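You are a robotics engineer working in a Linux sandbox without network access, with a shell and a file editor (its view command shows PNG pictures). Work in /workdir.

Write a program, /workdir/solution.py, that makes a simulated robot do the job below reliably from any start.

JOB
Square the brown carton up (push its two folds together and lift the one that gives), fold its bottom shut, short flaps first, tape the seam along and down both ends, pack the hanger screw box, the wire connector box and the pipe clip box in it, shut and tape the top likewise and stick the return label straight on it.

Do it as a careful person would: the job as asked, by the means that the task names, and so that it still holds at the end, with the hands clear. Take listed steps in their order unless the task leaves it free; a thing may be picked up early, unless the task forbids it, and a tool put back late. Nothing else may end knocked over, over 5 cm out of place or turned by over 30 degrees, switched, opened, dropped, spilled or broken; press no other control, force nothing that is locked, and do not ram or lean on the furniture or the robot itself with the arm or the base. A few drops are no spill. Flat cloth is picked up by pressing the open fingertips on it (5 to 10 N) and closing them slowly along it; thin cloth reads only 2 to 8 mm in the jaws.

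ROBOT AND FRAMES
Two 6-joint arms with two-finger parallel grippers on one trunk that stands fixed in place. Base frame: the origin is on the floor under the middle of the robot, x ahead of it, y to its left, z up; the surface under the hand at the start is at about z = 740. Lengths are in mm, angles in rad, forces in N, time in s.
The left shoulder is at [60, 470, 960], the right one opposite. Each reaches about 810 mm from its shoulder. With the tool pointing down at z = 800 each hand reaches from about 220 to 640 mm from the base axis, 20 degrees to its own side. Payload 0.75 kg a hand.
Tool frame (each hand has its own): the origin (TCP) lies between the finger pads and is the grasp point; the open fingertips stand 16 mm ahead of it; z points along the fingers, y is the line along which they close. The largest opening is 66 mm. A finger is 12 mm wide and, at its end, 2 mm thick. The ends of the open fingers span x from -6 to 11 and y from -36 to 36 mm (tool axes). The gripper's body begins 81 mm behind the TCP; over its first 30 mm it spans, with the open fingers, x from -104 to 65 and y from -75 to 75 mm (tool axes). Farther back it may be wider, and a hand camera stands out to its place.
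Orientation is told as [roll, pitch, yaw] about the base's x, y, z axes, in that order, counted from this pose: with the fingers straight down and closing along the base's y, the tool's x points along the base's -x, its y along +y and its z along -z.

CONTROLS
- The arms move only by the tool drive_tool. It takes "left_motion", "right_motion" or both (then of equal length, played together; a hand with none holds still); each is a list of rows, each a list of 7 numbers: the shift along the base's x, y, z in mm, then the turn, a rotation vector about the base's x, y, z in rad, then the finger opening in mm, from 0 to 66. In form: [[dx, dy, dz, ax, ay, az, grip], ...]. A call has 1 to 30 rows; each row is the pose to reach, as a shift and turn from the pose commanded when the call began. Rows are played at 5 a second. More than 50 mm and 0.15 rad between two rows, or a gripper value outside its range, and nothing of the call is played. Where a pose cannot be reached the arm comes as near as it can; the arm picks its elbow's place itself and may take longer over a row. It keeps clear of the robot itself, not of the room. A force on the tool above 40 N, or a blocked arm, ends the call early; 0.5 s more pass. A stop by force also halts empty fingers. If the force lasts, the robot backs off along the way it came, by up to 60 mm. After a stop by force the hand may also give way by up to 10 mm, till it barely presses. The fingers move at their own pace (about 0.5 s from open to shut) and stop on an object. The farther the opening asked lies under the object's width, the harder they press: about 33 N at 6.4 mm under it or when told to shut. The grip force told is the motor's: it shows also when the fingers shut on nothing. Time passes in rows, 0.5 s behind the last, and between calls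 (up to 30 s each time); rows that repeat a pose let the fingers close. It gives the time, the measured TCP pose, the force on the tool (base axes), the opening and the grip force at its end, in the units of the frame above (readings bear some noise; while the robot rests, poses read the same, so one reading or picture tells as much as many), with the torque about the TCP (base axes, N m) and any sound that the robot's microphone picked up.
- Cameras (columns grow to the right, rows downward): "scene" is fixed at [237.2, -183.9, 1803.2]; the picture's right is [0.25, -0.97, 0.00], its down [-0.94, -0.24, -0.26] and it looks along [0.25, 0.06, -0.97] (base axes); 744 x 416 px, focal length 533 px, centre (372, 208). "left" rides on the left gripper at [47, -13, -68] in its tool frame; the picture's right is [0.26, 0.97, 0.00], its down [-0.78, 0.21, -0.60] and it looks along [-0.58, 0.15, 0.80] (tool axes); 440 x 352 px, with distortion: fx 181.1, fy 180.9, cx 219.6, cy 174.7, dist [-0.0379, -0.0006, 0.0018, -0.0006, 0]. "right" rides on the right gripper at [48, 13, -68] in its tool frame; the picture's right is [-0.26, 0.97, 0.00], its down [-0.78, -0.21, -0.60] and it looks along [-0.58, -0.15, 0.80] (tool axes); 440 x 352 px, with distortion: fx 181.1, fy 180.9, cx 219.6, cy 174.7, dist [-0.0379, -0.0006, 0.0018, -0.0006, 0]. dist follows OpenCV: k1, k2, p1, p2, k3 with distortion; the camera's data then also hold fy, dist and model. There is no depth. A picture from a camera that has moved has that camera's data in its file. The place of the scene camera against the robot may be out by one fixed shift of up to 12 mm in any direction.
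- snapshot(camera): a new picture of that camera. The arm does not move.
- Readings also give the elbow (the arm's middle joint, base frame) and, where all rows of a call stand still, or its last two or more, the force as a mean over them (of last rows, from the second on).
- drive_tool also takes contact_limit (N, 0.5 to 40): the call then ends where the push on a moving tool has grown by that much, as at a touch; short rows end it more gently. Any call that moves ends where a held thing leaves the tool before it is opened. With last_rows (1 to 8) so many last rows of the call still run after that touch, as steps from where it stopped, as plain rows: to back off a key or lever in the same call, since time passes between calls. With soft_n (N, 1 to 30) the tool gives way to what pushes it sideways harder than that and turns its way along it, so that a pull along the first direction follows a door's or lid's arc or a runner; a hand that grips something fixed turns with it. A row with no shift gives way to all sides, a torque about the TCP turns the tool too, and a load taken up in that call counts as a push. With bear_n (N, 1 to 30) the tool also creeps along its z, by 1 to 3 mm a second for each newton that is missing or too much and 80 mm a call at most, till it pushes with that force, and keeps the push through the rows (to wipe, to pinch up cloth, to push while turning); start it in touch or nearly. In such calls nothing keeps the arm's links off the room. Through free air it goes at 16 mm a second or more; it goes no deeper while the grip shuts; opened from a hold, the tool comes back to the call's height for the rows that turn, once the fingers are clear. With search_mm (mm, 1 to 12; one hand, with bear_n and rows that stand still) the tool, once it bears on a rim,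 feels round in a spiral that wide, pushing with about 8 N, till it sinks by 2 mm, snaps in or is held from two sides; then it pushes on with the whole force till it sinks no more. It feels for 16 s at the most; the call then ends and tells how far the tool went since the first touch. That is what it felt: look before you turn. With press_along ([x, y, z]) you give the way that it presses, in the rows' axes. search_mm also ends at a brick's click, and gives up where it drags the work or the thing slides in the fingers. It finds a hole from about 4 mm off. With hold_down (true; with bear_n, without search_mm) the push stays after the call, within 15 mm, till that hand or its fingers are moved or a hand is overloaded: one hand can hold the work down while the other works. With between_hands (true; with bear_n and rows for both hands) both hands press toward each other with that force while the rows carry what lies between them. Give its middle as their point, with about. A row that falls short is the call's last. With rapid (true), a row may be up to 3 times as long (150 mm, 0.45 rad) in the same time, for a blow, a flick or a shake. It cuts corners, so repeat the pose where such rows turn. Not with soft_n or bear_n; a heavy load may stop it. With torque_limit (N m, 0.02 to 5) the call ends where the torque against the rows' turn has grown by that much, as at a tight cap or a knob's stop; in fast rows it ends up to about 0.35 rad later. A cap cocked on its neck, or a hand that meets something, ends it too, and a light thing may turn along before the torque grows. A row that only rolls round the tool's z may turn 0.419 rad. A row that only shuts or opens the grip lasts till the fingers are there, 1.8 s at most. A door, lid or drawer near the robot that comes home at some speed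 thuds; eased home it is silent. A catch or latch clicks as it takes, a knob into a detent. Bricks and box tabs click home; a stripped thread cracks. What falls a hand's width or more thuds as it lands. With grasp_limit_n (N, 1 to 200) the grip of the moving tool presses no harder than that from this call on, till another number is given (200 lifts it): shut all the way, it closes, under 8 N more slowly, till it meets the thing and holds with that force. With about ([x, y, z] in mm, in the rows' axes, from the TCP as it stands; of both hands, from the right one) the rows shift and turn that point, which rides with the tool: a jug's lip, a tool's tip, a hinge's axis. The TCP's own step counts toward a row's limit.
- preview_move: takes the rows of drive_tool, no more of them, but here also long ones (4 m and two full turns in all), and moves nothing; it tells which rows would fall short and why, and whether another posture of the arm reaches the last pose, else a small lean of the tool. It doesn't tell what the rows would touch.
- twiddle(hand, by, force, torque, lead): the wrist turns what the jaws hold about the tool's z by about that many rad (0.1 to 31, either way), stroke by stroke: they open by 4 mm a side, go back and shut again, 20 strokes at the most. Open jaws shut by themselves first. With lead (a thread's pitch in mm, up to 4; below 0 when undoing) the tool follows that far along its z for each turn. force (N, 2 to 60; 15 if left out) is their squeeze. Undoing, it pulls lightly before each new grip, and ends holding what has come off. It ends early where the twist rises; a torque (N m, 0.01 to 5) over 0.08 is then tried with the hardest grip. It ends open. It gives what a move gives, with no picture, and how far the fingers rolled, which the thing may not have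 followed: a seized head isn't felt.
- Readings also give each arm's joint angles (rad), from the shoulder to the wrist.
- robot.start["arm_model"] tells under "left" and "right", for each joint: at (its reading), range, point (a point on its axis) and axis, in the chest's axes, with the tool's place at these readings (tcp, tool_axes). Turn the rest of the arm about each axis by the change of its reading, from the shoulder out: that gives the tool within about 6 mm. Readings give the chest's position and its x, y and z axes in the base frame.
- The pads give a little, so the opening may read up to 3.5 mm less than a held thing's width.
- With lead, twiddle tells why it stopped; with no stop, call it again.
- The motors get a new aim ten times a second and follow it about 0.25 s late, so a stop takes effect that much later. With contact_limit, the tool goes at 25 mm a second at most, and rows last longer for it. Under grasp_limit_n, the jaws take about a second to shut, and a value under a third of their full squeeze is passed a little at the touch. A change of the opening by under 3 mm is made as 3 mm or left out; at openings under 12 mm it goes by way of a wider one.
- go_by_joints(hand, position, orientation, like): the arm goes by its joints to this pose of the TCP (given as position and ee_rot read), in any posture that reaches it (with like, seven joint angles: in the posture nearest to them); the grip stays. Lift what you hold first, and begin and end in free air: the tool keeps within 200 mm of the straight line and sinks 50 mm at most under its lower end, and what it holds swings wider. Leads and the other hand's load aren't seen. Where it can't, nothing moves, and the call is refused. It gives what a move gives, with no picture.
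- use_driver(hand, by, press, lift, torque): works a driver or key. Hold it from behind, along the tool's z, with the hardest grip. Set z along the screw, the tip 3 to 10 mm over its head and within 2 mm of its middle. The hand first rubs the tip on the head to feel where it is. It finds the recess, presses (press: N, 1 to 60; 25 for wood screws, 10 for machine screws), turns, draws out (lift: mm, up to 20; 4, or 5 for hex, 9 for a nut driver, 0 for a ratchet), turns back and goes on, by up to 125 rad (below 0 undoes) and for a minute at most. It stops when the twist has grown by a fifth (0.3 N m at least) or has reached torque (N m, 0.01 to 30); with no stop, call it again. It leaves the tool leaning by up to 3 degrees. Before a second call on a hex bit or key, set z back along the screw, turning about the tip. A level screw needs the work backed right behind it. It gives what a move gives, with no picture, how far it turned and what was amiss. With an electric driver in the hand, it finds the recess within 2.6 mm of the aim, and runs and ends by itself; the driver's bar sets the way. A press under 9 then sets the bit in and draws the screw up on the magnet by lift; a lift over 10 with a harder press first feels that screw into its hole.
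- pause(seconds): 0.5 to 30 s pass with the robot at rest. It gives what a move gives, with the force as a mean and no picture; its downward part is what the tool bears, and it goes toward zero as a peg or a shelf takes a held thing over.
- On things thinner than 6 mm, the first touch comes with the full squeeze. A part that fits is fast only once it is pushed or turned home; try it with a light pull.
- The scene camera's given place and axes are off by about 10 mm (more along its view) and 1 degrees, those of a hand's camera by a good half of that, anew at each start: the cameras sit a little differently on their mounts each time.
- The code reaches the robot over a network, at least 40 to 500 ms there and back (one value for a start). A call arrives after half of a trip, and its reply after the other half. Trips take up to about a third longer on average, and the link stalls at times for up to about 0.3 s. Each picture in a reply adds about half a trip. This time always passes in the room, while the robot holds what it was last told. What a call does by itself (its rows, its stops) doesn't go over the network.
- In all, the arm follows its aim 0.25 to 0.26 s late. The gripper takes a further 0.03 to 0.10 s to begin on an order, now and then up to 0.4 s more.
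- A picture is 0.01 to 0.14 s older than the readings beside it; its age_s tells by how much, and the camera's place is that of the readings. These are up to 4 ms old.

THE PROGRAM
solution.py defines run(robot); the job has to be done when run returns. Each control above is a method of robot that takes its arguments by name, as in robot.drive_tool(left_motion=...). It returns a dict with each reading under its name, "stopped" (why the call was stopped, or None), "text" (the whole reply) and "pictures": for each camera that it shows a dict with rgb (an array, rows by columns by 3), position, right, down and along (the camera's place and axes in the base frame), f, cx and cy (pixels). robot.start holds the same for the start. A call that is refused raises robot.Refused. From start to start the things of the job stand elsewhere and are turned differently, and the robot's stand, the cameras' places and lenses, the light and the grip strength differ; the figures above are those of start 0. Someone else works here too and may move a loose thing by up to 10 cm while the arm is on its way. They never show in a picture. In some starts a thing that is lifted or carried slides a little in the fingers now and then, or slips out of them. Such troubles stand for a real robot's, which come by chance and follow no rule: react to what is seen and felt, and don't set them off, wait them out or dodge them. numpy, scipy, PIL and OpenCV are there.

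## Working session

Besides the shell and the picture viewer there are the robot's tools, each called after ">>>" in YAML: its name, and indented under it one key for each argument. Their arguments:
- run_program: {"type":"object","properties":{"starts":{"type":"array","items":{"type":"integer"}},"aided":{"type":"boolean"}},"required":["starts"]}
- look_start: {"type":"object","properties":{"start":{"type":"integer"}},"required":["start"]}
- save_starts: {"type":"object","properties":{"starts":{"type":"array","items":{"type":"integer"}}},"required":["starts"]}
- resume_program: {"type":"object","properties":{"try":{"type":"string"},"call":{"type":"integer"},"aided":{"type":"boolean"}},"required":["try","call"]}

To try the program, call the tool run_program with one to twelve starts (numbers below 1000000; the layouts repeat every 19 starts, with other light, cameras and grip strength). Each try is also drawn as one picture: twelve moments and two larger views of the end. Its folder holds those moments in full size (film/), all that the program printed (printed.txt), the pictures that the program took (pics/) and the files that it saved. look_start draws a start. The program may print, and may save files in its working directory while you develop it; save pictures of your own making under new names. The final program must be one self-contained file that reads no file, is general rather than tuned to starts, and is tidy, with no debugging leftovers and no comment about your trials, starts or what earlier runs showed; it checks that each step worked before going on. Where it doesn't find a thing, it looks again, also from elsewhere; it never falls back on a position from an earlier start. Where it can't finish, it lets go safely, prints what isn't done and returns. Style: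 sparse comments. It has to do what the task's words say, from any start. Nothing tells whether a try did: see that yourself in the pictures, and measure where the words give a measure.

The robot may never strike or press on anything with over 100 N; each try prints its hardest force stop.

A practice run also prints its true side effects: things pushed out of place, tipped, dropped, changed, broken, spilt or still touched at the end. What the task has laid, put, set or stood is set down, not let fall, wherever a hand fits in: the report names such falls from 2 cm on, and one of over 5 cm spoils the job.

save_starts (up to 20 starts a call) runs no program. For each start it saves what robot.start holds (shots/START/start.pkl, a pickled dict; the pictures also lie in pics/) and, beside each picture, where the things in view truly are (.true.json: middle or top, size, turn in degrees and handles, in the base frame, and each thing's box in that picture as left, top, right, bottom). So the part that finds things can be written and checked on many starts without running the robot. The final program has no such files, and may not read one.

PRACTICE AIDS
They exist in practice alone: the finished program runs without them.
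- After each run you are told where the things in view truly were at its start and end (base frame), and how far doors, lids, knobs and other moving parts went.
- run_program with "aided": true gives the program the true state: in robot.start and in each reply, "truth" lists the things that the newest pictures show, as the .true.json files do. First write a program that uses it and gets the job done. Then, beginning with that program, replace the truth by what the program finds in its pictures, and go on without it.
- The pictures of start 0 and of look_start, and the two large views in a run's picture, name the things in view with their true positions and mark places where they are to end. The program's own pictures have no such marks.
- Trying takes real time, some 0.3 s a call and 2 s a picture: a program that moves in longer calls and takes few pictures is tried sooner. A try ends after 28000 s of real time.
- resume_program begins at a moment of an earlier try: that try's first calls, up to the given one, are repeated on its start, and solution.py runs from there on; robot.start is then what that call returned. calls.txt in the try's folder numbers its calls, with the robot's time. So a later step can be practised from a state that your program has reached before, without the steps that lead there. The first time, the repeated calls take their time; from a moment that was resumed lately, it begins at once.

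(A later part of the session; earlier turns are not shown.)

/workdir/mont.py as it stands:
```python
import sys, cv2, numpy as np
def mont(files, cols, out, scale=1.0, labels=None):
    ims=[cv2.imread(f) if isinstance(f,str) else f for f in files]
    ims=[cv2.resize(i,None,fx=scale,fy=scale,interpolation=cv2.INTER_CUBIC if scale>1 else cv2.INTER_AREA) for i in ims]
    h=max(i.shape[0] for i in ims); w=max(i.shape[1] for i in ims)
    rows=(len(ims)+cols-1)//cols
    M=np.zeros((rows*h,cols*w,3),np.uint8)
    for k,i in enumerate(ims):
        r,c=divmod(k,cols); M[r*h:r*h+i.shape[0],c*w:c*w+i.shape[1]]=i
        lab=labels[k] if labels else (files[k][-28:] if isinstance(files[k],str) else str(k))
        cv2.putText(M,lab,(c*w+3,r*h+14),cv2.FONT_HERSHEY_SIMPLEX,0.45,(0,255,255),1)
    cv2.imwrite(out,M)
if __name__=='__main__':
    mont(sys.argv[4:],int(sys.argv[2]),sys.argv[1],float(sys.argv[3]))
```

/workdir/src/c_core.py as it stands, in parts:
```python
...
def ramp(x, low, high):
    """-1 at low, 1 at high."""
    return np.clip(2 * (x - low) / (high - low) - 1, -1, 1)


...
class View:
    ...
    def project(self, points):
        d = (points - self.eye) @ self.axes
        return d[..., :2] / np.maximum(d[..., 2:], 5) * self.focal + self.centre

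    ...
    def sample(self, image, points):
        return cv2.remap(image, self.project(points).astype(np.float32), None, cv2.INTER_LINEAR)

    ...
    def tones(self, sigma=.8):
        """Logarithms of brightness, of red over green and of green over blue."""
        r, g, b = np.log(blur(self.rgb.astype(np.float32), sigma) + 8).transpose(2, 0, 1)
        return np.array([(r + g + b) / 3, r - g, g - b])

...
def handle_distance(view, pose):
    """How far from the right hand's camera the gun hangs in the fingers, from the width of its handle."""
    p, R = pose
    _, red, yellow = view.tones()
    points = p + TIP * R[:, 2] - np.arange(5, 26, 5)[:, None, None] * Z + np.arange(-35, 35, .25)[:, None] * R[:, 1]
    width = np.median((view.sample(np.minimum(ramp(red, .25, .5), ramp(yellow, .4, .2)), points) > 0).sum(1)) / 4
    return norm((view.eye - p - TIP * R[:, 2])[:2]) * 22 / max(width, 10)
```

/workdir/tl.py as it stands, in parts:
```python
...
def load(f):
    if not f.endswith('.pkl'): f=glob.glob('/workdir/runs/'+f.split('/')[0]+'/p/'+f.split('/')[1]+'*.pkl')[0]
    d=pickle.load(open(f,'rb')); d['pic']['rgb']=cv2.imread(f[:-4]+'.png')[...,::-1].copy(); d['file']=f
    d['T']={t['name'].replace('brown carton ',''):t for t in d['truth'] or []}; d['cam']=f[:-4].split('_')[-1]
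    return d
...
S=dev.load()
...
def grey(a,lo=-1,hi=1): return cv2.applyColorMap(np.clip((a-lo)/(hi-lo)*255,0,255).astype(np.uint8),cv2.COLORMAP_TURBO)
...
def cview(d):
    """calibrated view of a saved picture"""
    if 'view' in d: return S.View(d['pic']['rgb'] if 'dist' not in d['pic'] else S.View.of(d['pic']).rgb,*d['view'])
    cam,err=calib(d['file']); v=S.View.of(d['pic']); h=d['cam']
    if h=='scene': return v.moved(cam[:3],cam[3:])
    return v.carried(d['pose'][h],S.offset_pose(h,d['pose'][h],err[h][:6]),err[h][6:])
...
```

```bash
cd /workdir && cat src/c_core.py
```

```text
# ---------------------------------------------------------------- pictures

NOTHING, LIT, DARK, CARDBOARD, HOLE, EDGES = 0, 1, 2, 3, 4, 10
WHITE, PALE, AROUND, GREY, TEAL, PURPLE, ORANGE, RED, AMBER = range(1, 10)
LEAST_FIT, LEAST_BOX, SURE_BOX = 900, .24, .45
TINTS = dict(zip(BOXES, (TEAL, PURPLE, ORANGE)))


def blur(image, sigma):
    return cv2.GaussianBlur(image, (0, 0), sigma)


def ramp(x, low, high):
    """-1 at low, 1 at high."""
    return np.clip(2 * (x - low) / (high - low) - 1, -1, 1)


def disc(radius):
    return cv2.getStructuringElement(cv2.MORPH_ELLIPSE, (2 * radius + 1,) * 2)


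def steps(tones):
    """The contrast across a line through each pixel, for eight directions."""
    layers, (y, x), maps = np.dstack([tones[0], 1.5 * tones[1], tones[2]]), np.mgrid[-6:7, -6:7], []
    for a in np.arange(8) * 22.5:
        along, across = x * cos(a) + y * sin(a), y * cos(a) - x * sin(a)
        kernel = across * np.exp(-(along / 3) ** 2 / 2 - (across / .8) ** 2 / 2)
        maps.append(np.linalg.norm(cv2.filter2D(layers, -1, kernel / abs(kernel).sum() * 2), axis=2))
    return np.maximum(np.array(maps) - np.mean(maps, 0), 0)


def edge_maps(contrast, faint):
    return np.array([blur(step / (step + faint), .7) for step in contrast]) - .12


def maximise(score, start, spread, rounds=14, count=40):
    """Cross-entropy search; gives the best score and its parameters."""
    random, mean, root = np.random.default_rng(1), vec(*start), np.diag(vec(*spread))
    best = score(mean), mean
    weights = np.log(count // 4 + .5) - np.log(np.arange(1, count // 4 + 1))
    weights /= weights.sum()
    for _ in range(rounds):
        steps = random.standard_normal((count, len(mean))) @ root.T
        scores = np.array([score(mean + step) for step in steps])
        good = steps[np.argsort(-scores)[:len(weights)]]
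        if scores.max() > best[0]:
            best = scores.max(), mean + good[0]
        mean = mean + weights @ good
        root = np.linalg.cholesky(.5 * root @ root.T + .5 * (good.T * weights) @ good + 1e-9 * np.eye(len(mean)))
    return best


class View:
    """A picture with its pinhole camera; painted models are scored against its maps of evidence."""

    def __init__(self, rgb, eye, axes, focal, centre):
        self.rgb, self.eye, self.axes, self.focal, self.centre = rgb, eye, axes, focal, centre
        self.shape = rgb.shape[:2]

    @classmethod
    def of(cls, picture):
        rgb, focal = picture['rgb'], vec(picture['f'], picture.get('fy', picture['f']))
        centre = vec(picture['cx'], picture['cy'])
        if 'dist' in picture:
            lens = np.array([[focal[0], 0, centre[0]], [0, focal[1], centre[1]], [0, 0, 1]])
            rgb = cv2.undistort(np.ascontiguousarray(rgb), lens, vec(*picture['dist']))
        u, _, vt = np.linalg.svd(np.array([picture[key] for key in ('right', 'down', 'along')], float).T)
        return cls(rgb, vec(*picture['position']), u @ vt, focal, centre)

    def blank(self):
        return View(np.zeros_like(self.rgb), self.eye, self.axes, self.focal, self.centre)

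    def moved(self, shift, swing=np.zeros(3)):
        return View(self.rgb, self.eye + shift, rotation(swing) @ self.axes, self.focal, self.centre)

    def carried(self, old, new, slip):
        """A hand's camera, taken from one tool pose to another, with the error of its mount."""
        eye, axes = old[1].T @ (self.eye - old[0]) + slip[:3], rotation(slip[3:]) @ old[1].T @ self.axes
        return View(self.rgb, new[0] + new[1] @ eye, new[1] @ axes, self.focal, self.centre)

    def project(self, points):
        d = (points - self.eye) @ self.axes
        return d[..., :2] / np.maximum(d[..., 2:], 5) * self.focal + self.centre

    def rays(self, pixels):
        d = (pixels - self.centre) / self.focal
        return np.concatenate([d, np.ones_like(d[..., :1])], -1) @ self.axes.T

    def on_level(self, pixels, z):
        rays = self.rays(pixels)
        return self.eye + rays * ((z - self.eye[2]) / np.minimum(rays[..., 2], -.01))[..., None]

    def facing(self, point, span, grain):
        """The picture as if turned to a point: span mm wide there, at grain mm a pixel."""
        along, n = unit(point - self.eye), int(span / grain)
        right = unit(np.cross(self.axes[:, 1], along))
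        view = View(np.zeros((n, n)), self.eye, np.stack([right, np.cross(along, right), along], 1),
                    vec(1, 1) * norm(point - self.eye) / grain, vec(n, n) / 2)
        source = self.project(self.eye + 100 * view.rays(view.pixels())).astype(np.float32)
        view.rgb = cv2.remap(self.rgb, source, None, cv2.INTER_CUBIC)
        return view

    def from_above(self, point, span, grain):
        """The level through a point as if seen from straight above."""
        n = int(span / grain)
        view = View(np.zeros((n, n)), point + 1e5 * Z, np.diag([1., -1, -1]), vec(1, 1) * 1e5 / grain, vec(n, n) / 2)
        view.rgb = self.sample(self.rgb, view.on_level(view.pixels(), point[2]))
        return view

    def sample(self, image, points):
        return cv2.remap(image, self.project(points).astype(np.float32), None, cv2.INTER_LINEAR)

    def pixels(self):
        return np.indices(self.shape)[::-1].transpose(1, 2, 0).astype(float)

    def tones(self, sigma=.8):
        """Logarithms of brightness, of red over green and of green over blue."""
        r, g, b = np.log(blur(self.rgb.astype(np.float32), sigma) + 8).transpose(2, 0, 1)
        return np.array([(r + g + b) / 3, r - g, g - b])

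    def weigh(self, regions, edges):
        self.maps = np.zeros((EDGES + 8, *self.shape), np.float32)
        self.maps[1:1 + len(regions)], self.maps[EDGES:] = regions, edges
        self.index = np.arange(self.maps[0].size).reshape(self.shape)

    def paint(self, faces):
        """Faces are (corners, map, outlined), farthest first; two corners make a line, many a convex body."""
        canvas = np.zeros(self.shape, np.uint8)
        pixels, at = np.rint(16 * self.project(np.concatenate([face[0] for face in faces]))).astype(np.int32), 0
        for corners, code, outlined in faces:
            ring, at = pixels[at:at + len(corners)], at + len(corners)
            if len(ring) > 4:
                ring = cv2.convexHull(ring)[:, 0]
            if len(ring) > 2:
                cv2.fillConvexPoly(canvas, ring, int(code), 8, 4)
            if outlined:
                ring = ring.tolist()
                for a, b in zip(ring, ring[1:] + ring[:1]):
                    cv2.line(canvas, a, b, EDGES + round(math.atan2(b[1] - a[1], b[0] - a[0]) * 8 / math.pi) % 8, 1, 8, 4)
        return canvas

    def score(self, faces):
        canvas = self.paint(faces)
        x, y, w, h = cv2.boundingRect(canvas)
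        part = np.s_[y:y + h, x:x + w]
        return float(self.maps.take(canvas[part] * np.int32(self.index.size) + self.index[part]).sum())

    def share(self, faces):
        """The mean evidence over the painted pixels."""
        return self.score(faces) / max(np.count_nonzero(self.paint(faces)), 50)


def panel(view, origin, u, v):
    """A face of the carton, dark where it stands steeply."""
    n = np.array([u[1] * v[2] - u[2] * v[1], u[2] * v[0] - u[0] * v[2], u[0] * v[1] - u[1] * v[0]])
    up = n[2] / math.sqrt(n @ n) * (1 if n @ (view.eye - origin) > 0 else -1)
    return np.array([origin, origin + u, origin + u + v, origin + v]), LIT if up > .7 else DARK if up < .25 else CARDBOARD, True


def lying_faces(view, x, y, az, angle):
    k = Thing((x, y, TABLE + 3), az)
    angle = max(angle, 0)
    rise = (WIDTH + 3) * sin(angle) * Z - (WIDTH - 3) * cos(angle) * k.e
    left, right, across = k.at(LENGTH / 2 + 1, -137), k.at(-LENGTH / 2 - 1, -137), 274 * k.f
    walls = [(left, right - left), (right + 3 * Z, rise), (left + 3 * Z, rise), (left + 3 * Z + rise, right - left)]
    if angle > 45 and k.local(view.eye)[0] < -LENGTH / 2:
        walls[1:3] = walls[2], walls[1]
    faces = []
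    for i, (origin, u) in enumerate(walls):
        corners, shade, _ = panel(view, origin, u, across)
        faces.append((corners, shade if i or angle < 15 else CARDBOARD, True))
        if i > 1 and shade == LIT:
            faces += [(np.array([origin, origin + u]) + t * across, NOTHING, True) for t in (.32, .68)]
    return faces


def standing_faces(view, height, x, y, az, shear, *angles, gap=False):
    """Walls, the gap between folded short flaps, then flaps (left, right, front, back); shear turns the short walls."""
    k = Thing((x, y, height), az)
    e, f = (LENGTH / 2 + 2) * k.e, (WIDTH / 2 + 2) * heading(az - 90 + shear)
    walls, flaps = [], []
    for (middle, half, hinge), angle in zip(((e, f, 47), (-e, f, 47), (-f, e, 51), (f, e, 51)), angles):
        out = vec(half[1], -half[0], 0) / math.sqrt(half @ half)
        out *= 1 if out @ middle > 0 else -1
        origin = k.c + middle - half + hinge * Z
        walls.append(panel(view, origin, 2 * half, (TABLE - origin[2]) * Z))
        flaps.append(panel(view, origin + .02 * half, 1.96 * half, (FLAP + 1) * (cos(angle) * Z - sin(angle) * out)))
    floor = [(panel(view, level(k.c - e - f, TABLE + 8), 2 * e, 2 * f)[0], CARDBOARD, False)] * int(height == ON_BOTTOM)
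    hole = [(panel(view, k.c + 47 * Z - e / 3 - f, e / 1.5, 2 * f)[0], HOLE, False)] * gap
    order = np.argsort([min(angle, 90) + 8 * (i < 2) for i, angle in enumerate(angles)])[::-1]
    return floor + walls + hole + [flaps[i] for i in order]


def bare_wood(tones):
    light, warm = tones[0], tones[1] + tones[2]
    return (warm > .6 * np.percentile(warm, 75)) & (light > np.percentile(light, 85) - .35)


def carton_view(view, empty, point, span=520):
    """Evidence for card: steep faces are dark, level ones smooth, and all hide the wood's grain; the grey robot says nothing."""
    view = view.facing(point, span, 2.)
    tones, old = view.tones(), empty.facing(point, span, 2.).tones()
    known = cv2.erode(np.float32(old[0] > 2.5), disc(4))
    light, warm, wood = tones[0], tones[1] + tones[2], bare_wood(tones)
    light, warm = light - np.median(light[wood]), warm / np.median(warm[wood])
    brown = ramp(warm, .3, .7) / 2 + .5
    ripple, grain = (np.clip(t - blur(t, 2), -.05, .05) for t in (tones[0], old[0]))
    rough = cv2.erode(cv2.blur(abs(ripple), (7, 7)), disc(5)) / np.median(abs(ripple[wood]))
    change = blur(np.linalg.norm(tones - old, axis=0), 1)
    same = known * np.maximum(np.clip(blur(ripple * grain, 2.5) / (blur(grain * grain, 2.5) + 6e-5), 0, 1),
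                              ramp(change, .06, .025) / 2 + .5)
    lit = np.minimum(ramp(light, -1., -.5), .3 * ramp(rough, 1., .4) + .2 * known)
    dark = np.minimum(.5 * ramp(light, -.2, -.55), ramp(warm, .7, 1.2) + .3)
    regions = [brown * evidence * (1 - same) - same for evidence in (lit, dark, np.maximum(np.maximum(lit, dark), 0) * .7 - .03)]
    regions.append(np.clip(-2.5 * regions[0], -1, .3))
    contrast = steps(tones)
    contrast = np.where(known > 0, np.minimum(contrast, steps(tones - old)), contrast)
    view.weigh(regions, 7 * edge_maps(contrast, .035) * cv2.dilate(brown, disc(1)) * (.5 + known / 2))
    return view


def paint_view(view):
    """Evidence for the paints of the small things; glare and the grey robot say nothing against a colour."""
    tones = view.tones()
    light, red, yellow = tones
    light, neutral = light - np.percentile(light, 85), ramp(abs(red) + abs(yellow), .28, .12)
    tints = [ramp(-red, -.02, .16), ramp(-yellow, -.04, .16), np.minimum(ramp(red, .18, .45), ramp(yellow, .1, .3)),
             np.minimum(ramp(red, .25, .5), ramp(yellow, .4, .2)), np.minimum(ramp(yellow, .4, .65), ramp(red, .1, .3))]
    white = np.minimum(neutral, ramp(light, -.5, -.15))
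    pale = np.minimum(ramp(abs(red) + abs(yellow), .42, .18), ramp(light, -1.6, -.6))
    shades = [np.maximum(white, -.3), .5 * pale, -.8 * np.maximum(white, 0), np.minimum(neutral, ramp(light, -.25, -.55))]
    view.weigh(shades + [tint * (1 - neutral) / 2 * (light > -2.1) for tint in tints], 4 * edge_maps(steps(tones), .08))
    return view


def oblong(k, e0, e1, half, *heights):
    return np.array([(e, f, z) for z in heights for e, f in ((e0, -half), (e1, -half), (e1, half), (e0, half))]) @ k.axes + k.c


def box_faces(name, floor, x, y, az):
    (length, width, height), k = BOXES[name], Thing((x, y, floor), az)
    return [(oblong(k, -length / 2 - 6, length / 2 + 6, width / 2 + 6, height), AROUND, False),
            (oblong(k, -length / 2, length / 2, width / 2, height), TINTS[name], True),
            (oblong(k, 6 - length / 2, length / 2 - 6, width / 2 - 6, height), PALE, True)]


def label_faces(k):
    return [(oblong(k, -LABEL[0] / 2, LABEL[0] / 2, LABEL[1] / 2, 0), WHITE, True)]


def feeder_faces(x, y, az):
    k = Thing((x, y, LABEL_HEIGHT), az)
    return [(oblong(k, -30, 82, FEEDER[1] / 2, 0, -FEEDER[2]), GREY, False)] + label_faces(k)


def drum(along, across, radius, *sides):
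    return np.array([(along + radius * cos(a), across + radius * sin(a), side) for side in sides for a in range(0, 360, 24)])


# The gun's frame lies in the middle of its handle: along it, toward the roll's side, along the roll's axle.
HANDLE = np.array(list(itertools.product((-62, 62), (-11, 11), (-15, 15))), float)
ROLL, HUB, ROLLER = drum(123, 23, 53, -25, 25), drum(123, 23, 37, 0), drum(230, -31, 13, -28, 28)
ROLLER_AT = vec(230, -31, 0)


def gun_faces(view, origin, axes):
    eye = (view.eye - origin) @ axes
    roll = [(ROLL, AMBER, True)] + [(HUB + 26 * np.sign(eye[2]) * Z, RED, True)] * int(abs(eye[2]) > 40)
    parts = sorted([[(HANDLE, RED, True)], roll, [(ROLLER, GREY, False)]], key=lambda part: -norm(part[0][0].mean(0) - eye))
    return [(origin + corners @ axes.T, code, outlined) for part in parts for corners, code, outlined in part]


def lying_gun(x, y, az):
    return vec(x, y, TABLE + 29), turn(Z, az)


# ---------------------------------------------------------------- calibration

def ground(z=TABLE, grain=2.):
    x, y = np.meshgrid(np.arange(150, 760, grain), np.arange(-880, 540, grain))
    return np.dstack([x, y, np.full_like(x, z)])


def wood_grain(view, points):
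    """The pattern of the table as seen from above, and where it shows well."""
    light, red, yellow = view.tones(1.)
    wood = np.float32((red > 0) & (red + yellow > .15) & (red + yellow < 1.1) & (light > np.percentile(light, 90) - 1.3))
    d, top = points - view.eye, view.sample(light, points)
    return (np.clip(blur(top, .8) - blur(top, 3), -.06, .06),
            view.sample(wood, points) * (np.linalg.norm(d, axis=2) < -2.1 * d[..., 2]) * (d @ view.axes[:, 2] > 0))


def match_grain(scene, view, points, reach, half=12):
    """Pixels of the two pictures that show the same patches of the table, with their heights."""
    whole, (part, clear) = wood_grain(scene, points)[0], wood_grain(view, points)
    pairs, m = [], half + reach
    spots = np.argwhere(cv2.blur(clear, (2 * half + 1,) * 2)[m:-m:7, m:-m:7] > .93) * 7 + m
    for i, j in spots[::1 + len(spots) // 160]:
        fit = cv2.matchTemplate(whole[i - m:i + m + 1, j - m:j + m + 1], part[i - half:i + half + 1, j - half:j + half + 1],
                                cv2.TM_CCOEFF_NORMED)
        _, best, _, (x, y) = cv2.minMaxLoc(fit)
        if best > .6 and 0 < min(x, y) and max(x, y) < 2 * reach:
            pairs.append([*scene.project(points[i + y - reach, j + x - reach]), *view.project(points[i, j]), points[i, j, 2]])
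    return np.reshape(pairs, (-1, 5))


FINGER_CORNERS = np.array([[6, 34.3, TIP], [6, -34.3, TIP]])


def finger_corners(views, pose):
    """The open fingers' corners in a hand's pictures: black in all of them."""
    view, (p, R) = views[0], pose
    grey = blur(np.max([v.rgb.mean(2) for v in views], 0), 1)
    blobs, corners = cv2.connectedComponents(np.uint8(grey < .38 * np.percentile(grey, 75)))[1], []
    for corner in FINGER_CORNERS:
        at, *ends = view.project(p + (corner + [[0, 0, 0], [-11, 0, 0], [3, .35 * corner[1], -20]]) @ R.T)
        near = blobs * (np.linalg.norm(view.pixels() - at, axis=2) < 50)
        if not near.any():
            raise Failed('a finger does not show in its camera')
        finger = view.pixels()[near == np.bincount(near[near > 0]).argmax()]
        corners.append(finger[np.argmin(finger @ sum(unit(end - at) for end in ends))])
    return np.array(corners)


def calibrate(scene, shots, points):
    """Errors of the scene camera, the joints and the hand cameras that make all pictures of the table agree."""
    spread = np.r_[12, 12, 15, [.017] * 3, np.tile([.015, .012, .012, .05, .04, .06, 5, 5, 5, .01, .01, .01], 2)]
    corners = {h: finger_corners([view for view, _ in shots[h]], shots[h][0][1]) for h in HANDS}

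    def split(z):
        camera, *hands = np.split(z * spread, [6, 18])
        return camera, dict(zip(HANDS, hands))

    def views(z):
        camera, errors = split(z)
        return scene.moved(camera[:3], camera[3:]), [view.carried(pose, offset_pose(h, pose, errors[h][:6]), errors[h][6:])
                                                     for h in HANDS for view, pose in shots[h]]

    def misfit(z):
        above, below = views(z)
        return np.concatenate([(view.on_level(m[:, 2:4], m[:, 4]) - above.on_level(m[:, :2], m[:, 4]))[:, :2]
                               for view, m in zip(below, matches)])

    def residuals(z, scale):
        errors, miss = split(z)[1], misfit(z)
        size = np.linalg.norm(miss, axis=1, keepdims=True) / scale + 1e-9
        tips = [shots[h][0][0].carried(shots[h][0][1], (0 * Z, np.eye(3)), errors[h][6:]).project(FINGER_CORNERS) - corners[h]
                for h in HANDS]
        return np.r_[(miss * np.sqrt(np.log1p(size ** 2)) / size).ravel() / 6, np.ravel(tips) / 1.5, z]

    z = np.zeros(len(spread))
    for reach, scale in (30, 12), (12, 4), (5, 2.5):
        above, below = views(z)
        matches = [match_grain(above, view, points, reach) for view in below]
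        z = least_squares(residuals, z, args=(scale,), max_nfev=12, ftol=1e-4).x
    good = np.linalg.norm(misfit(z), axis=1) < 4
    log('calibrated', good.sum(), len(good), [len(m) for m in matches], z)
    if good.sum() < max(150, .5 * len(good)):
        raise Failed('the cameras do not agree')
    return split(z)


# ---------------------------------------------------------------- finding things

def find_flat(scene, empty):
    view = carton_view(scene, empty, vec(450, -330, TABLE), 1000)

    def score(x):
        return view.score(lying_faces(view, *x, 1))

    places = itertools.product(range(320, 640, 30), range(-480, -60, 30), range(60, 130, 10))
    best, x = max((maximise(score, seed, (12, 12, 4), 10, 24) for seed in sorted(places, key=score)[-4:]), key=lambda fit: fit[0])
    return fit_lying(scene, empty, vec(*x, 2), False)


def surprise(x, expected, spread):
    """A bounded price for straying from what is expected, so that clear evidence still wins."""
    return 220 * np.sum(1 - 1 / (1 + ((x - expected) / spread) ** 2))


def fit_lying(scene, empty, guess, wide):
    view = carton_view(scene, empty, vec(guess[0], guess[1] - 60, TABLE + 60), 720)

    def score(x):
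        return view.score(lying_faces(view, *x)) - 5 * surprise(x[3], guess[3], 8)

    seeds = [(guess, (6, 6, 2, 3))]
    if wide:
        for turns, angles in (range(-75, 76, 15), [1]), ((-15, 0, 15), (25, 50, 70, 90)):
            places = [guess * (1, 1, 1, 0) + step for step in itertools.product(range(-100, 101, 50), range(-120, 121, 40), turns, angles)]
            seeds += [(seed, (20, 20, 6, 8)) for seed in sorted(places, key=score)[-2:]]
    best, x = max((maximise(score, *seed, 12, 28) for seed in seeds), key=lambda fit: fit[0])
    return maximise(score, np.r_[x[:3], max(x[3], 0)], (2, 2, .7, 2), 6, 20)


def fit_standing(scene, empty, height, guess, free):
    """Place, turn, shear and flap angles; only the free flaps may be far from their guess."""
    view = carton_view(scene, empty, vec(guess[0], guess[1], height), 560)
    gap = bool({'front', 'back'} & set(free) and min(guess[4:6]) > 60)
    free = [4 + FLAPS.index(flap) for flap in free]
    # A long flap that is half open looks much like a shut one, so it has to show clearly.
    likely, doubt = (90, 2) if gap else (guess[free], 1)
    stiff = np.array([0, 0, 0, 40 if height == ON_BOTTOM else 6] + [1.5 * (i not in free) for i in range(4, 8)])

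    def score(x):
        return (view.score(standing_faces(view, height, *x, gap=gap)) - stiff @ (x - guess) ** 2 - doubt * surprise(x[free], likely, 15)
                - surprise(x[:3], guess[:3], (25, 25, 8)))

    def flaps(x):
        for i in free[::-1]:
            x = max((np.r_[x[:i], angle, x[i + 1:]] for angle in range(-42, 115, 6)), key=score)
        return x

    places = [guess + np.r_[shift, np.zeros(5)] for shift in itertools.product(*[range(-100, 101, 25)] * 2, (-20, -10, 0, 10, 20))]
    fits = []
    for seed in [guess, flaps(guess)] + sorted(places, key=score)[-2:]:
        x = maximise(score, seed, (12, 12, 4, 1, 2, 2, 2, 2), 7, 24)[1]
        fits.append(maximise(score, flaps(x), (3, 3, 1.5, 1, 4, 4, 4, 4), 7, 24))
    return maximise(score, flaps(max(fits, key=lambda fit: fit[0])[1]), (2, 2, 1, 1, 3, 3, 3, 3), 8, 28)


def search(view, faces, centre, span, angles, fits, flat=False):
    """The place and turn (x, y, az) at which a model best fits, with its mean evidence; it is swept over a level first."""
    plan = paint_view(view.from_above(centre, span, 1.5 if flat else 3.))
    points, seeds = plan.on_level(plan.pixels(), centre[2]), []
    allowed, middle = fits(points), np.rint(plan.centre).astype(int)
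    for az in angles:
        canvas = plan.paint(faces(plan, *centre[:2], az))
        x, y, w, h = cv2.boundingRect(canvas)
        fit = sum(cv2.filter2D(plan.maps[code], -1, np.float32(canvas[y:y + h, x:x + w] == code), anchor=tuple(middle - (x, y)),
                               borderType=cv2.BORDER_CONSTANT) for code in range(1, EDGES + 8 * flat) if code in canvas)
        seeds.append((*points.reshape(-1, 3)[np.where(allowed, fit, -1e6).argmax(), :2], az))
    view = plan if flat else paint_view(view)

    def score(x):
        return view.score(faces(view, *x))

    x = max((maximise(score, seed, (4, 4, 4), 8, 20) for seed in sorted(seeds, key=score)[-4:]), key=lambda fit: fit[0])[1]
    log('   share', '%.2f' % view.share(faces(view, *x)), x)
    return view.share(faces(view, *x)), x


def find_box(view, name, centre, span, fits):
    floor, size = centre[2], BOXES[name]
    share, x = search(view, lambda view, *x: box_faces(name, floor, *x), centre + size[2] * Z, span, range(0, 180, 6), fits, True)
    return share, Thing((x[0], x[1], floor), x[2], size)


def find_label(view, fits):
    share, x = search(view, lambda view, *x: feeder_faces(*x), vec(520, 0, LABEL_HEIGHT), 760, range(-90, 91, 10), fits)
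    return Thing((x[0], x[1], LABEL_HEIGHT), x[2]) if share > .35 else None


def find_stuck_label(view, k):
    """The label on the carton's top, in the carton's frame."""
    top = k.c[2] + TOP_FACE
    share, x = search(view, lambda view, x, y, az: label_faces(Thing((x, y, top), az)), level(k.c, top), 400,
                      k.az + np.arange(-30, 31, 6), lambda p: np.all(abs(k.local(p)[..., :2] - (0, LABEL_PLACE)) < (70, 30), -1), True)
    return Thing(k.local(vec(x[0], x[1], top)), wrap(x[2] - k.az, 180)) if share > .45 else None


def fit_held_label(view, tip, az):
    """How the drooping label lies in the fingers: along, across and turned."""
    view = paint_view(view.facing(tip + 40 * heading(az), 300, 1.5))

    def faces(along, across, skew):
        k = Thing(Thing(tip, az).at(along, across), az + skew)
        return [(np.array([k.at(s * cos(DROOP), f * LABEL[1] / 2, -s * sin(DROOP)) for s, f in ((0, -1), (97, -1), (97, 1), (0, 1))]),
                 WHITE, True)]

    x = max((maximise(lambda x: view.score(faces(*x)), (0, 0, skew), (6, 6, 6), 10, 24) for skew in (-20, 0, 20)),
            key=lambda fit: fit[0])[1]
    log('   label share', '%.2f' % view.share(faces(*x)), x)
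    return x if view.share(faces(*x)) > .3 else None


def find_gun(view):
    share, x = search(view, lambda view, *x: gun_faces(view, *lying_gun(*x)), vec(420, -620, TABLE + 50), 900, range(-60, 61, 6),
                      lambda p: p[..., 1] < -300)
    return Thing(Thing((x[0], x[1], TABLE), x[2]).at(93, -17), x[2], GUN) if share > .4 else None


def taped(views, k, side):
    """Whether tape runs from the seam's middle down one end: there the card's colour changes in one picture at least."""
    top = [(e, TOP_FACE) for e in range(0, 116, 10)]
    track = top + [(LENGTH / 2 + CARD, TOP_FACE - down) for down in range(14, 45, 10)]
    points = np.array([[k.at(side * e, f, z) for f in (-42, -35, -15, -8, 8, 15, 35, 42)] for e, z in track])
    change = np.zeros(len(track))
    for view in views:
        tones = view.sample(view.tones().transpose(1, 2, 0).copy(), points)
        left, on, right = np.median(tones[:, :2], 1), np.median(tones[:, 2:6], 1), np.median(tones[:, 6:], 1)
        shows = (tones[..., 0].min(1) > 3.3) & ((np.arange(len(track)) < len(top)) | (side * k.local(view.eye)[0] > 200))
        seen = np.min([np.linalg.norm((on - beside) * (.5, 1, 1), axis=1) for beside in (left, right)], 0)
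        log('   tape', side, np.rint(100 * seen * shows).astype(int))
        change = np.maximum(change, shows * seen)
    bare = change < .09
    return not np.any(bare[1:] & bare[:-1])


def find_edges(scene, close):
    """The table's near edge (x) and left edge (y); the hand's picture fills in where the other ends or is hidden."""
    points = ground()
    x, y = points[0, :, 0], points[:, 0, 1]
    middle = (abs(points[..., 0] - 460) < 120) & (abs(points[..., 1] - 80) < 150)

    def wood_in(view):
        light, red, yellow = (view.sample(tone, points) for tone in view.tones(1.))
        warm = red + yellow
        return np.uint8((warm > .5 * np.percentile(warm[middle], 85)) & (light > np.percentile(light[middle], 70) - .6))

    wood = wood_in(scene) | cv2.erode(wood_in(close), disc(4))
    edge = x[np.cumsum(.35 - wood[(y > -150) & (y < 200)].mean(0)).argmax()]
    return edge, y[np.cumsum((wood[:, (x > edge + 15) & (x < edge + 300)].mean(1) - .3) * (y > 0)).argmax()]


def hanging_gun(hand, pose, lean, along, across, aside):
    """The gun's frame in a hand: it swings between the fingertips by lean, and its handle's middle lies off them."""
    p, R = pose
    u, v = sin(lean) * R[:, 0] + cos(lean) * R[:, 2], -SIDE[hand] * R[:, 1]
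    axes = np.stack([u, v, np.cross(u, v)], 1)
    return p + TIP * R[:, 2] + axes @ vec(along, across, aside), axes


def fit_hanging(views, hand, pose, guess):
    middle = hanging_gun(hand, pose, *guess)
    views = [paint_view(view.facing(middle[0] + 100 * middle[1][:, 0], 480, 1.8)) for view in views]

    def score(x):
        frame = hanging_gun(hand, pose, *x)
        return sum(view.score(gun_faces(view, *frame)) for view in views) - 12 * np.sum(((x - guess) / (8, 5, 5, 4)) ** 2)

    x = max((maximise(score, guess + (d, 0, 0, 0), (5, 5, 5, 3), 10, 24) for d in (-14, 0, 14)), key=lambda fit: fit[0])[1]
    share = max(view.share(gun_faces(view, *hanging_gun(hand, pose, *x))) for view in views)
    log('   held share', '%.2f' % share, x)
    return x if share > .1 else None


def handle_distance(view, pose):
    """How far from the right hand's camera the gun hangs in the fingers, from the width of its handle."""
    p, R = pose
    _, red, yellow = view.tones()
    points = p + TIP * R[:, 2] - np.arange(5, 26, 5)[:, None, None] * Z + np.arange(-35, 35, .25)[:, None] * R[:, 1]
    width = np.median((view.sample(np.minimum(ramp(red, .25, .5), ramp(yellow, .4, .2)), points) > 0).sum(1)) / 4
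    return norm((view.eye - p - TIP * R[:, 2])[:2]) * 22 / max(width, 10)
```

```bash
cd /workdir && sed -n '/^== 8/,$p' runs/135_start97/log.txt | grep -v '^#' | cut -c1-200 | head -90
```

```text
== 8 shut and tape its top @call 528 pics 88 clock 918 real 1274 cpu 85
  standing (381,1,793) 97 moved (0,2) err ? l*1 r*2 f0 b-24 []
excess 18.2 (375,0,793) 95
  standing (380,-1,793) 96 moved (-1,-2) err (-0,-9,-1) l*100/97 r95/98 f0/-1 b-24/-23 [90.5]
== long @call 554 pics 90 clock 956 real 1338 cpu 88
     0 [-11.9  62. ] -0.5
     14 [ 6.4 64.7] 11.0
     28 [26.  57.3] 20.6
     42 [38.6 48.9] 24.8
     56 [55.7 35.5] 27.3
     70 [61.1 24.9] 20.5
    flap down 4.5
  standing (382,1,793) 96 moved (2,1) err (2,-7,-2) l100/97 r95/90 f90/90 b-24/-21 [90.5]
     -15 [-24.2  58.8] -3.9
     0 [-2.3 64.1] 2.6
     14 [13.3 67.8] 4.9
     28 [27.2 60.8] 7.8
     42 [39.4 50.7] 10.7
     56 [47.8 41.8] 12.4
     70 [61.3 18.5] 13.3
    flap down 4.0
    straddle 11.4
  standing (384,-2,793) 96 moved (2,-2) err (3,-10,-1) l100/97 r95/90 f*90/90 b*87/90 [90.5]
== tape @call 597 pics 92 clock 1031 real 1473 cpu 90
   share 0.59 [ 435.3 -668.4   21.5]
   held share 0.45 [28.8  7.8 -0.  -6.1]
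  standing (383,0,793) 97 moved (-0,2) err (2,-8,-1) l100/97 r95/90 f90/90 b87/90 [90.5]
== strip1 @call 610 pics 96 clock 1054 real 1519 cpu 92
   ((-12, 150, 18), []) est (-5,-3,130)  g22
   held share 0.56 [27.2 14.2 -0.3 -8.6]
   ((-12, 100, 18), []) est (-15,-2,102)  g22
   held share 0.57 [27.7 14.1 -1.3 -8.2]
off [-7.1  3.3 20.3] [120.5 -32.3 228.4]
   ((-12, 60, 18), []) est (-15,-3,65)  g22
   ((-12, 50, 18), []) est (-16,1,63)  g22
   ((-12, 40, 18), ['rip']) est (-19,2,61)  g22
   ((-12, 17, 18), ['rip']) est (-21,4,46)  g22
   ((20, 17, 18), ['rip']) est (8,2,41)  g22
   ((52, 17, 18), ['rip']) est (40,1,40)  g22
   ((84, 13, 16), ['rip']) est (71,-2,39)  g22
   ((114, 13, 14), ['rip']) est (101,-4,38)  g23
   ((152, 13, 9), ['rip']) est (144,-2,21)  g22
   ((141, 22, 4), []) est (135,-4,29)  g22
   ((0,), ['rip']) est (132,9,30)  g22
   ((46,), ['rip']) est (130,4,40)  g23
   ((28,), ['rip']) est (130,4,34)  g23
   ((10,), ['rip', 'rip, snap, rip']) est (130,3,11)  g23
   ((123, 27, 60), ['rip, rip, snap']) est (124,-14,27)  g23
   ((245, 140, 70), []) est (229,-15,146)  g23
== pass1 @call 631 pics 98 clock 1090 real 1595 cpu 93
   held share 0.21 [33.2  7.7  0.2 -3.4]
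   short 0
   held share 0.88 [ 26.2 -28.8  -0.6   3.3]
== strip2 @call 653 pics 103 clock 1123 real 1646 cpu 94
  standing (379,18,793) 99 moved (-4,18) err (4,-9,-0) l100/96 r95/90 f*92/90 b*91/90 [90.5]
   ((-12, 150, 18), []) est (-1,-14,114)  g22
   held share 0.19 [ 26.2 -32.4  -2.5   5. ]
   ((-12, 100, 18), []) est (-7,-4,91)  g22
   held share 0.17 [ 25.7 -32.7  -7.    4.3]
   ((-12, 100, 18), []) est (-13,1,96)  g22
   held share 0.17 [ 25.8 -31.4  -7.8   4.5]
off [-16.6  18.   44.3] [ 90.4  38.8 192.9]
   ((-12, 60, 18), []) est (-17,6,70)  g22
   ((-12, 50, 18), []) est (-19,4,59)  g22
   ((-12, 40, 18), []) est (-21,5,55)  g22
   ((-12, 30, 18), ['rip']) est (-24,6,55)  g22
   ((-12, 7, 18), []) est (-23,5,37)  g23
   ((20, 7, 18), ['rip']) est (3,4,37)  g23
   ((52, 7, 18), ['rip']) est (35,4,37)  g22
   ((84, 3, 16), ['rip']) est (68,3,37)  g22
   ((114, 3, 14), ['rip']) est (98,-0,37)  g22
   ((152, 3, 9), ['rip']) est (143,-6,17)  g22
   ((141, 16, 4), ['rip']) est (137,3,25)  g22
   ((0,), []) est (137,8,26)  g22
   ((46,), ['rip']) est (136,8,42)  g22
   ((28,), ['rip', 'rip']) est (136,4,31)  g22
   ((10,), ['rip', 'rip', 'rip']) est (136,1,12)  g22
   ((140, 25, 60), ['snap']) est (134,-14,31)  g22
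   ((245, 140, 70), []) est (223,-20,146)  g22
== pass2 @call 684 pics 107 clock 1174 real 1756 cpu 96
   held share 0.31 [ 87.6 -25.8   1.5   8.6]
   short 66.3
   held share 0.38 [ 89.5 -28.4   1.1  14.4]
   short 8.3
   held share 0.42 [ 82.3 -26.6  -0.9  12.9]
   held share 0.40 [ 82.  -26.2  -1.9  13.8]
Trouble: the tape gun could not be handed over.

   held share 0.42 [ 86.6 -22.6   1.9   6.6]
   short 57.8
```

```bash
cd /workdir && sed -n '/^== 2/,/^== 3/p' runs/135_start97/log.txt | sed -n '/^== pass1/,$p' | grep -v '^   ((' | cut -c1-170 | grep -v '^#6[5-7]' | head -120 | grep -v '^#' ; sed -n '/^== pass2 @call 684/,$p' runs/135_start97/log.txt | cut -c1-200 | head -75; ls runs/135_start97/p | grep png | tail -62 | head -20
```

```text
== pass1 @call 328 pics 54 clock 578 real 839 cpu 63
   held share 0.24 [34.4 11.5 -0.3 -2.5]
   short 0
   held share 0.85 [ 27.3 -34.8  -0.6   5.5]
== strip2 @call 350 pics 59 clock 610 real 882 cpu 64
  standing (353,-24,875) 90 moved (-17,28) err (1,-9,-2) l100/96 r97/95 f*90/90 b*90/91 [90.5]
   held share 0.14 [ 27.8 -33.9  -1.3   7. ]
   held share 0.18 [ 27.1 -36.7  -1.9   5.7]
   held share 0.19 [ 26.7 -35.3  -4.6   5.5]
off [-15.2  24.4  55.6] [ 92.4  35.6 187.4]
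== pass2 @call 381 pics 63 clock 661 real 961 cpu 66
   held share 0.21 [100.7 -18.6   1.6  12.2]
   short -11.7
== back @call 401 pics 67 clock 692 real 1000 cpu 67
   held share 0.24 [31.  -5.7  0.8 -5.7]
   share 0.61 [ 433.6 -668.7   22.1]
   gun off by [3.1 4.  0. ] 1.4
== check @call 416 pics 70 clock 718 real 1028 cpu 69
  standing (356,-16,875) 90 moved (3,8) err ? l100 r97 f90 b90 [90.5]
   tape 1 [ 6  6  8 13 16 21 25 28 30 34 36 38  0  0  0  0]
   tape 1 [47 47 46 46 45 45 46 44 41 36 31 27 13 12 14 12]
   tape -1 [ 6  8 13 18 21 25 28 29 31 33 33 34  0  0  0  0]
   tape -1 [62 62 62 61 60 60 60 60 59 60 60 63 40 37 38 43]
== 3 turn it over @call 422 pics 74 clock 727 real 1038 cpu 70
== pass2 @call 684 pics 107 clock 1174 real 1756 cpu 96
#685 R(407,-166,908) lag(8,11,45) F(10,4,-4) g66
#686 L(268,-103,1094) lag(-7,-5,36) F(0,-1,1) g22 R(264,-285,1169) lag(-3,12,37) F(0,2,-3) g66
#687 L(270,-98,1087) lag(1,11,50) F(4,-9,-3) g22
#688 L(270,-96,1091) lag(1,14,57) F(7,-13,-5) g22
#689 L(270,-96,1094) lag(1,13,55) F(5,-10,-7) g22
#690 L(270,-95,1094) lag(2,13,54) F(5,-11,-6) g22
   held share 0.31 [ 87.6 -25.8   1.5   8.6]
#694 R(268,-126,1184) lag(2,9,36) F(-6,-8,-9) g66
#695 R(272,-121,1178) lag(4,7,40) F(8,9,8) g66
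#696 R(269,-123,1180) lag(4,6,39) F(8,8,8) g66
#697 R(267,-107,1144) lag(6,10,35) F(4,3,5) g66
#698 R(267,-104,1138) lag(8,12,37) F(-5,-7,-6) g66
#699 R(269,-102,1141) lag(8,11,37) F(-5,-7,-7) g66
#700 R(269,-102,1141) lag(7,11,37) F(-6,-7,0) g22
   short 66.3
#702 R(269,-102,1141) lag(7,11,36) F(-2,-3,0) g66
#703 R(271,-124,1186) lag(5,5,44) F(-1,1,-6) g66
   held share 0.38 [ 89.5 -28.4   1.1  14.4]
#706 R(267,-114,1198) lag(6,10,37) F(-6,-7,-9) g66
#707 R(270,-108,1190) lag(5,10,33) F(1,1,5) g66
#708 R(268,-105,1182) lag(5,9,36) F(4,4,6) g66
#709 R(266,-87,1149) lag(7,10,32) F(1,-0,4) g66
#710 R(267,-86,1146) lag(8,10,32) F(1,-0,4) g66
#711 R(269,-86,1145) lag(7,9,33) F(1,1,5) g22
   short 8.3
#713 R(269,-86,1144) lag(6,9,34) F(1,2,4) g66
#714 R(270,-109,1185) lag(5,5,46) F(0,2,-6) g66
   held share 0.42 [ 82.3 -26.6  -0.9  12.9]
#717 R(269,-101,1197) lag(6,9,38) F(-5,-7,-9) g66
#718 R(271,-95,1189) lag(6,10,33) F(3,2,5) g66
#719 R(271,-92,1180) lag(5,8,37) F(4,4,7) g66
#720 R(269,-76,1150) lag(7,11,32) F(1,1,4) g66
#721 R(270,-73,1144) lag(7,10,32) F(2,-0,6) g66
#722 R(270,-73,1143) lag(6,10,33) F(2,1,5) g16
#723 R(270,-73,1142) lag(7,10,34) F(2,-0,4) g66
#724 R(272,-96,1183) lag(4,5,46) F(1,1,-6) g66
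   held share 0.40 [ 82.  -26.2  -1.9  13.8]
Trouble: the tape gun could not be handed over.

#727 L(273,-98,1194) lag(2,6,27) F(-12,22,-30) g22
#728 R(268,-113,1209) lag(-1,-2,-0) F(3,4,21) g66
#729 R(263,-567,1077) lag(15,-6,8) F(6,-4,4) g66
#731 L(271,-94,1138) lag(-6,-1,-3) F(2,-3,-4) g22 R(270,-277,1200) lag(-13,5,12) F(-5,-3,-6) g66
#732 L(271,-91,1114) lag(-2,-3,-13) F(-0,-0,-0) g22
#733 L(270,-93,1101) lag(-2,-4,-15) F(0,-1,1) g22
#734 L(268,-94,1098) lag(0,-4,-12) F(-2,3,-1) g22
#735 L(269,-94,1098) lag(-0,-3,-13) F(0,-1,0) g22
   held share 0.42 [ 86.6 -22.6   1.9   6.6]
#739 R(265,-126,1182) lag(-3,1,7) F(-5,-6,-7) g66
#740 R(270,-122,1184) lag(-2,1,4) F(2,0,3) g66
#741 R(269,-121,1177) lag(-3,-1,8) F(5,7,7) g66
#742 R(264,-105,1147) lag(-0,1,2) F(2,1,5) g66
#743 R(267,-102,1139) lag(-1,1,4) F(-2,-3,-3) g66
#744 R(268,-102,1138) lag(-2,1,5) F(-2,-3,-0) g22
   short 57.8
#746 R(268,-102,1138) lag(-2,1,5) F(0,-1,1) g66
#747 R(268,-126,1181) lag(-3,-3,15) F(1,2,-5) g66
   held share 0.38 [ 85.1 -26.1   1.2  10.7]
#750 R(265,-113,1194) lag(-1,1,7) F(-6,-8,-8) g66
#751 R(268,-107,1187) lag(-2,2,2) F(1,1,4) g66
#752 R(268,-104,1176) lag(-4,-1,7) F(5,6,6) g66
#753 R(263,-88,1147) lag(-0,1,2) F(2,1,4) g66
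#754 R(266,-85,1141) lag(-0,1,2) F(1,0,5) g66
#755 R(267,-86,1141) lag(-1,1,3) F(1,1,6) g22
   short 11.3
#757 R(267,-86,1139) lag(-2,1,5) F(1,0,4) g66
#758 R(269,-109,1181) lag(-4,-4,16) F(-1,2,-5) g66
   held share 0.42 [ 81.8 -24.   -0.5  10.8]
#761 R(265,-100,1191) lag(-1,0,8) F(-5,-8,-8) g66
#762 R(268,-94,1182) lag(-2,0,3) F(3,3,6) g66
#763 R(268,-92,1172) lag(-2,-2,8) F(6,6,7) g66
#764 R(266,-75,1144) lag(-0,1,2) F(2,1,5) g66
#765 R(267,-72,1137) lag(-0,1,3) F(1,1,5) g66
#766 R(268,-72,1137) lag(-1,1,3) F(2,0,6) g16
0802_right.png
0803_scene.png
0812_right.png
0813_scene.png
0823_left.png
0824_scene.png
0825_right.png
0832_right.png
0835_right.png
0836_scene.png
0843_right.png
0846_right.png
0847_scene.png
0856_right.png
0857_scene.png
0867_left.png
0868_scene.png
0869_right.png
0876_right.png
0879_right.png
```

```bash
cd /workdir && ls runs/135_start97/p | grep png | awk -F_ '$1>630 && $1<730' | tr '\n' ' '; cat t2.py; python3 t2.py 135_start97/0641 135_start97/0691 135_start97/0692 135_start97/0693 135_start97/0701 135_start97/0712 135_start97/0704 135_start97/0725
```

```text
0638_right.png 0639_scene.png 0640_right.png 0652_left.png 0653_scene.png 0654_scene.png 0662_scene.png 0664_scene.png 0666_scene.png 0691_left.png 0692_scene.png 0693_right.png 0701_right.png 0704_right.png 0705_scene.png 0712_right.png 0715_right.png 0716_scene.png 0725_right.png 0726_scene.png from tl import *
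import sys
out=[];lab=[]
for a in sys.argv[1:]:
    d=load(a); v=cview(d); out.append(v.rgb[...,::-1]); lab.append(a)
mont(out,2,'v/a.png',1,lab)Traceback (most recent call last):
  File "/workdir/t2.py", line 5, in <module>
    d=load(a); v=cview(d); out.append(v.rgb[...,::-1]); lab.append(a)
  File "/workdir/tl.py", line 6, in load
    if not f.endswith('.pkl'): f=glob.glob('/workdir/runs/'+f.split('/')[0]+'/p/'+f.split('/')[1]+'*.pkl')[0]
                                 ~~~~~~~~~~~~~~~~~~~~~~~~~~~~~~~~~~~~~~~~~~~~~~~~~~~~~~~~~~~~~~~~~~~~~~~~~^^^
IndexError: list index out of range
```

```bash
cd /workdir && python3 t2.py 135_start97/0640 135_start97/0693 135_start97/0701 135_start97/0712 135_start97/0704 135_start97/0725
```

```text
(no output)
```

View /workdir/v/a.png

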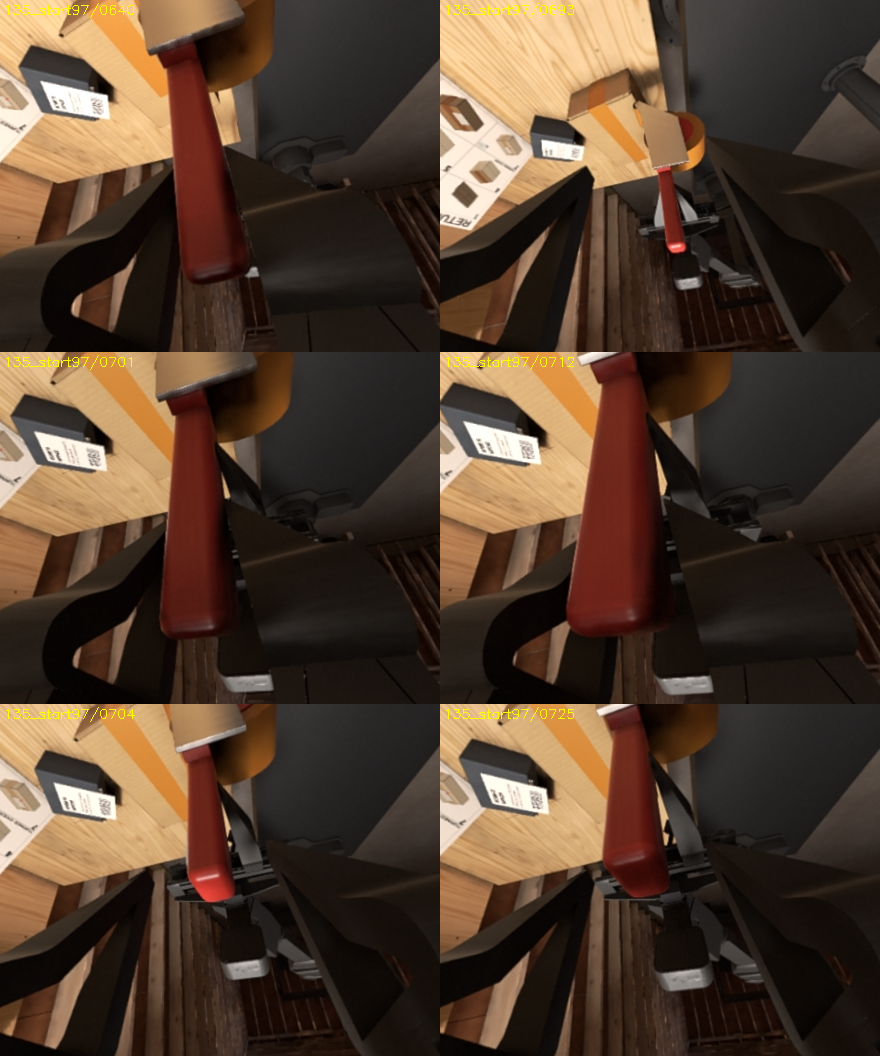

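```bash
cd /workdir && cat > /tmp/t.py <<'E'
from tl import *
out=[]
for a in ['135_start97/0640','135_start97/0701','135_start97/0712']:
    d=load(a); v=cview(d); p,R=d['pose']['right']
    _, red, yellow = v.tones()
    points = p + S.TIP * R[:, 2] - np.arange(5, 26, 5)[:, None, None] * S.Z + np.arange(-35, 35, .25)[:, None] * R[:, 1]
    m=np.minimum(S.ramp(red, .25, .5), S.ramp(yellow, .4, .2))
    print(S.handle_distance(v,(p,R)), (v.sample(m,points)>0).sum(1)/4)
    print(np.round(v.sample(red,points)[2,::8],2)); print(np.round(v.sample(yellow,points)[2,::8],2))
    im=v.rgb[...,::-1].copy()
    for q in v.project(points.reshape(-1,3))[::6]: cv2.circle(im,tuple(int(x) for x in q),0,(0,255,0))
    out+= [im,grey(m)]
mont(out,2,'v/a.png',1)
E
PYTHONPATH=.:$PYTHONPATH python3 /tmp/t.py
```

```text
79.73389332671792 [29.2 26.5 23.5 15.  20. ]
[0.2 0.2 0.2 0.2 0.2 0.2 0.2 0.2 0.4 0.8 0.9 0.9 0.9 0.9 1.  0.9 0.9 0.9 1.  1.  1.2 1.2 0.7 0.2 0.2 0.2 0.3 0.3 0.2 0.1 0.1 0.1 0.1 0.2 0.1]
[0.3 0.3 0.3 0.3 0.3 0.4 0.4 0.4 0.3 0.3 0.3 0.3 0.3 0.3 0.3 0.3 0.3 0.3 0.3 0.3 0.2 0.2 0.3 0.3 0.4 0.3 0.4 0.4 0.3 0.1 0.1 0.1 0.1 0.2 0.1]
145.99039812339853 [23.2 13.  12.2 11.2 12.8]
[0.2 0.2 0.2 0.2 0.2 0.2 0.2 0.5 0.9 1.  0.9 1.  1.  0.9 0.9 1.  1.  1.  1.  1.2 1.3 1.1 0.8 0.4 0.2 0.3 0.2 0.2 0.2 0.2 0.2 0.2 0.1 0.2 0.2]
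[0.3 0.3 0.3 0.3 0.3 0.4 0.3 0.3 0.3 0.3 0.3 0.3 0.3 0.3 0.3 0.3 0.3 0.3 0.3 0.2 0.2 0.2 0.1 0.4 0.3 0.3 0.1 0.1 0.2 0.1 0.1 0.2 0.1 0.2 0.2]
88.07942313461002 [28.8 25.  21.2 19.5 17.5]
[0.9 0.9 0.9 0.9 0.9 0.9 0.9 0.9 0.9 0.9 0.9 0.9 0.9 1.  1.  1.2 1.3 1.2 1.2 1.  0.8 0.8 0.4 0.2 0.2 0.3 0.2 0.2 0.2 0.2 0.2 0.2 0.2 0.2 0.2]
[0.3 0.3 0.3 0.3 0.3 0.3 0.3 0.3 0.3 0.3 0.3 0.3 0.3 0.3 0.3 0.2 0.2 0.2 0.2 0.2 0.2 0.2 0.4 0.3 0.3 0.3 0.1 0.1 0.1 0.1 0.1 0.2 0.1 0.2 0.1]
```

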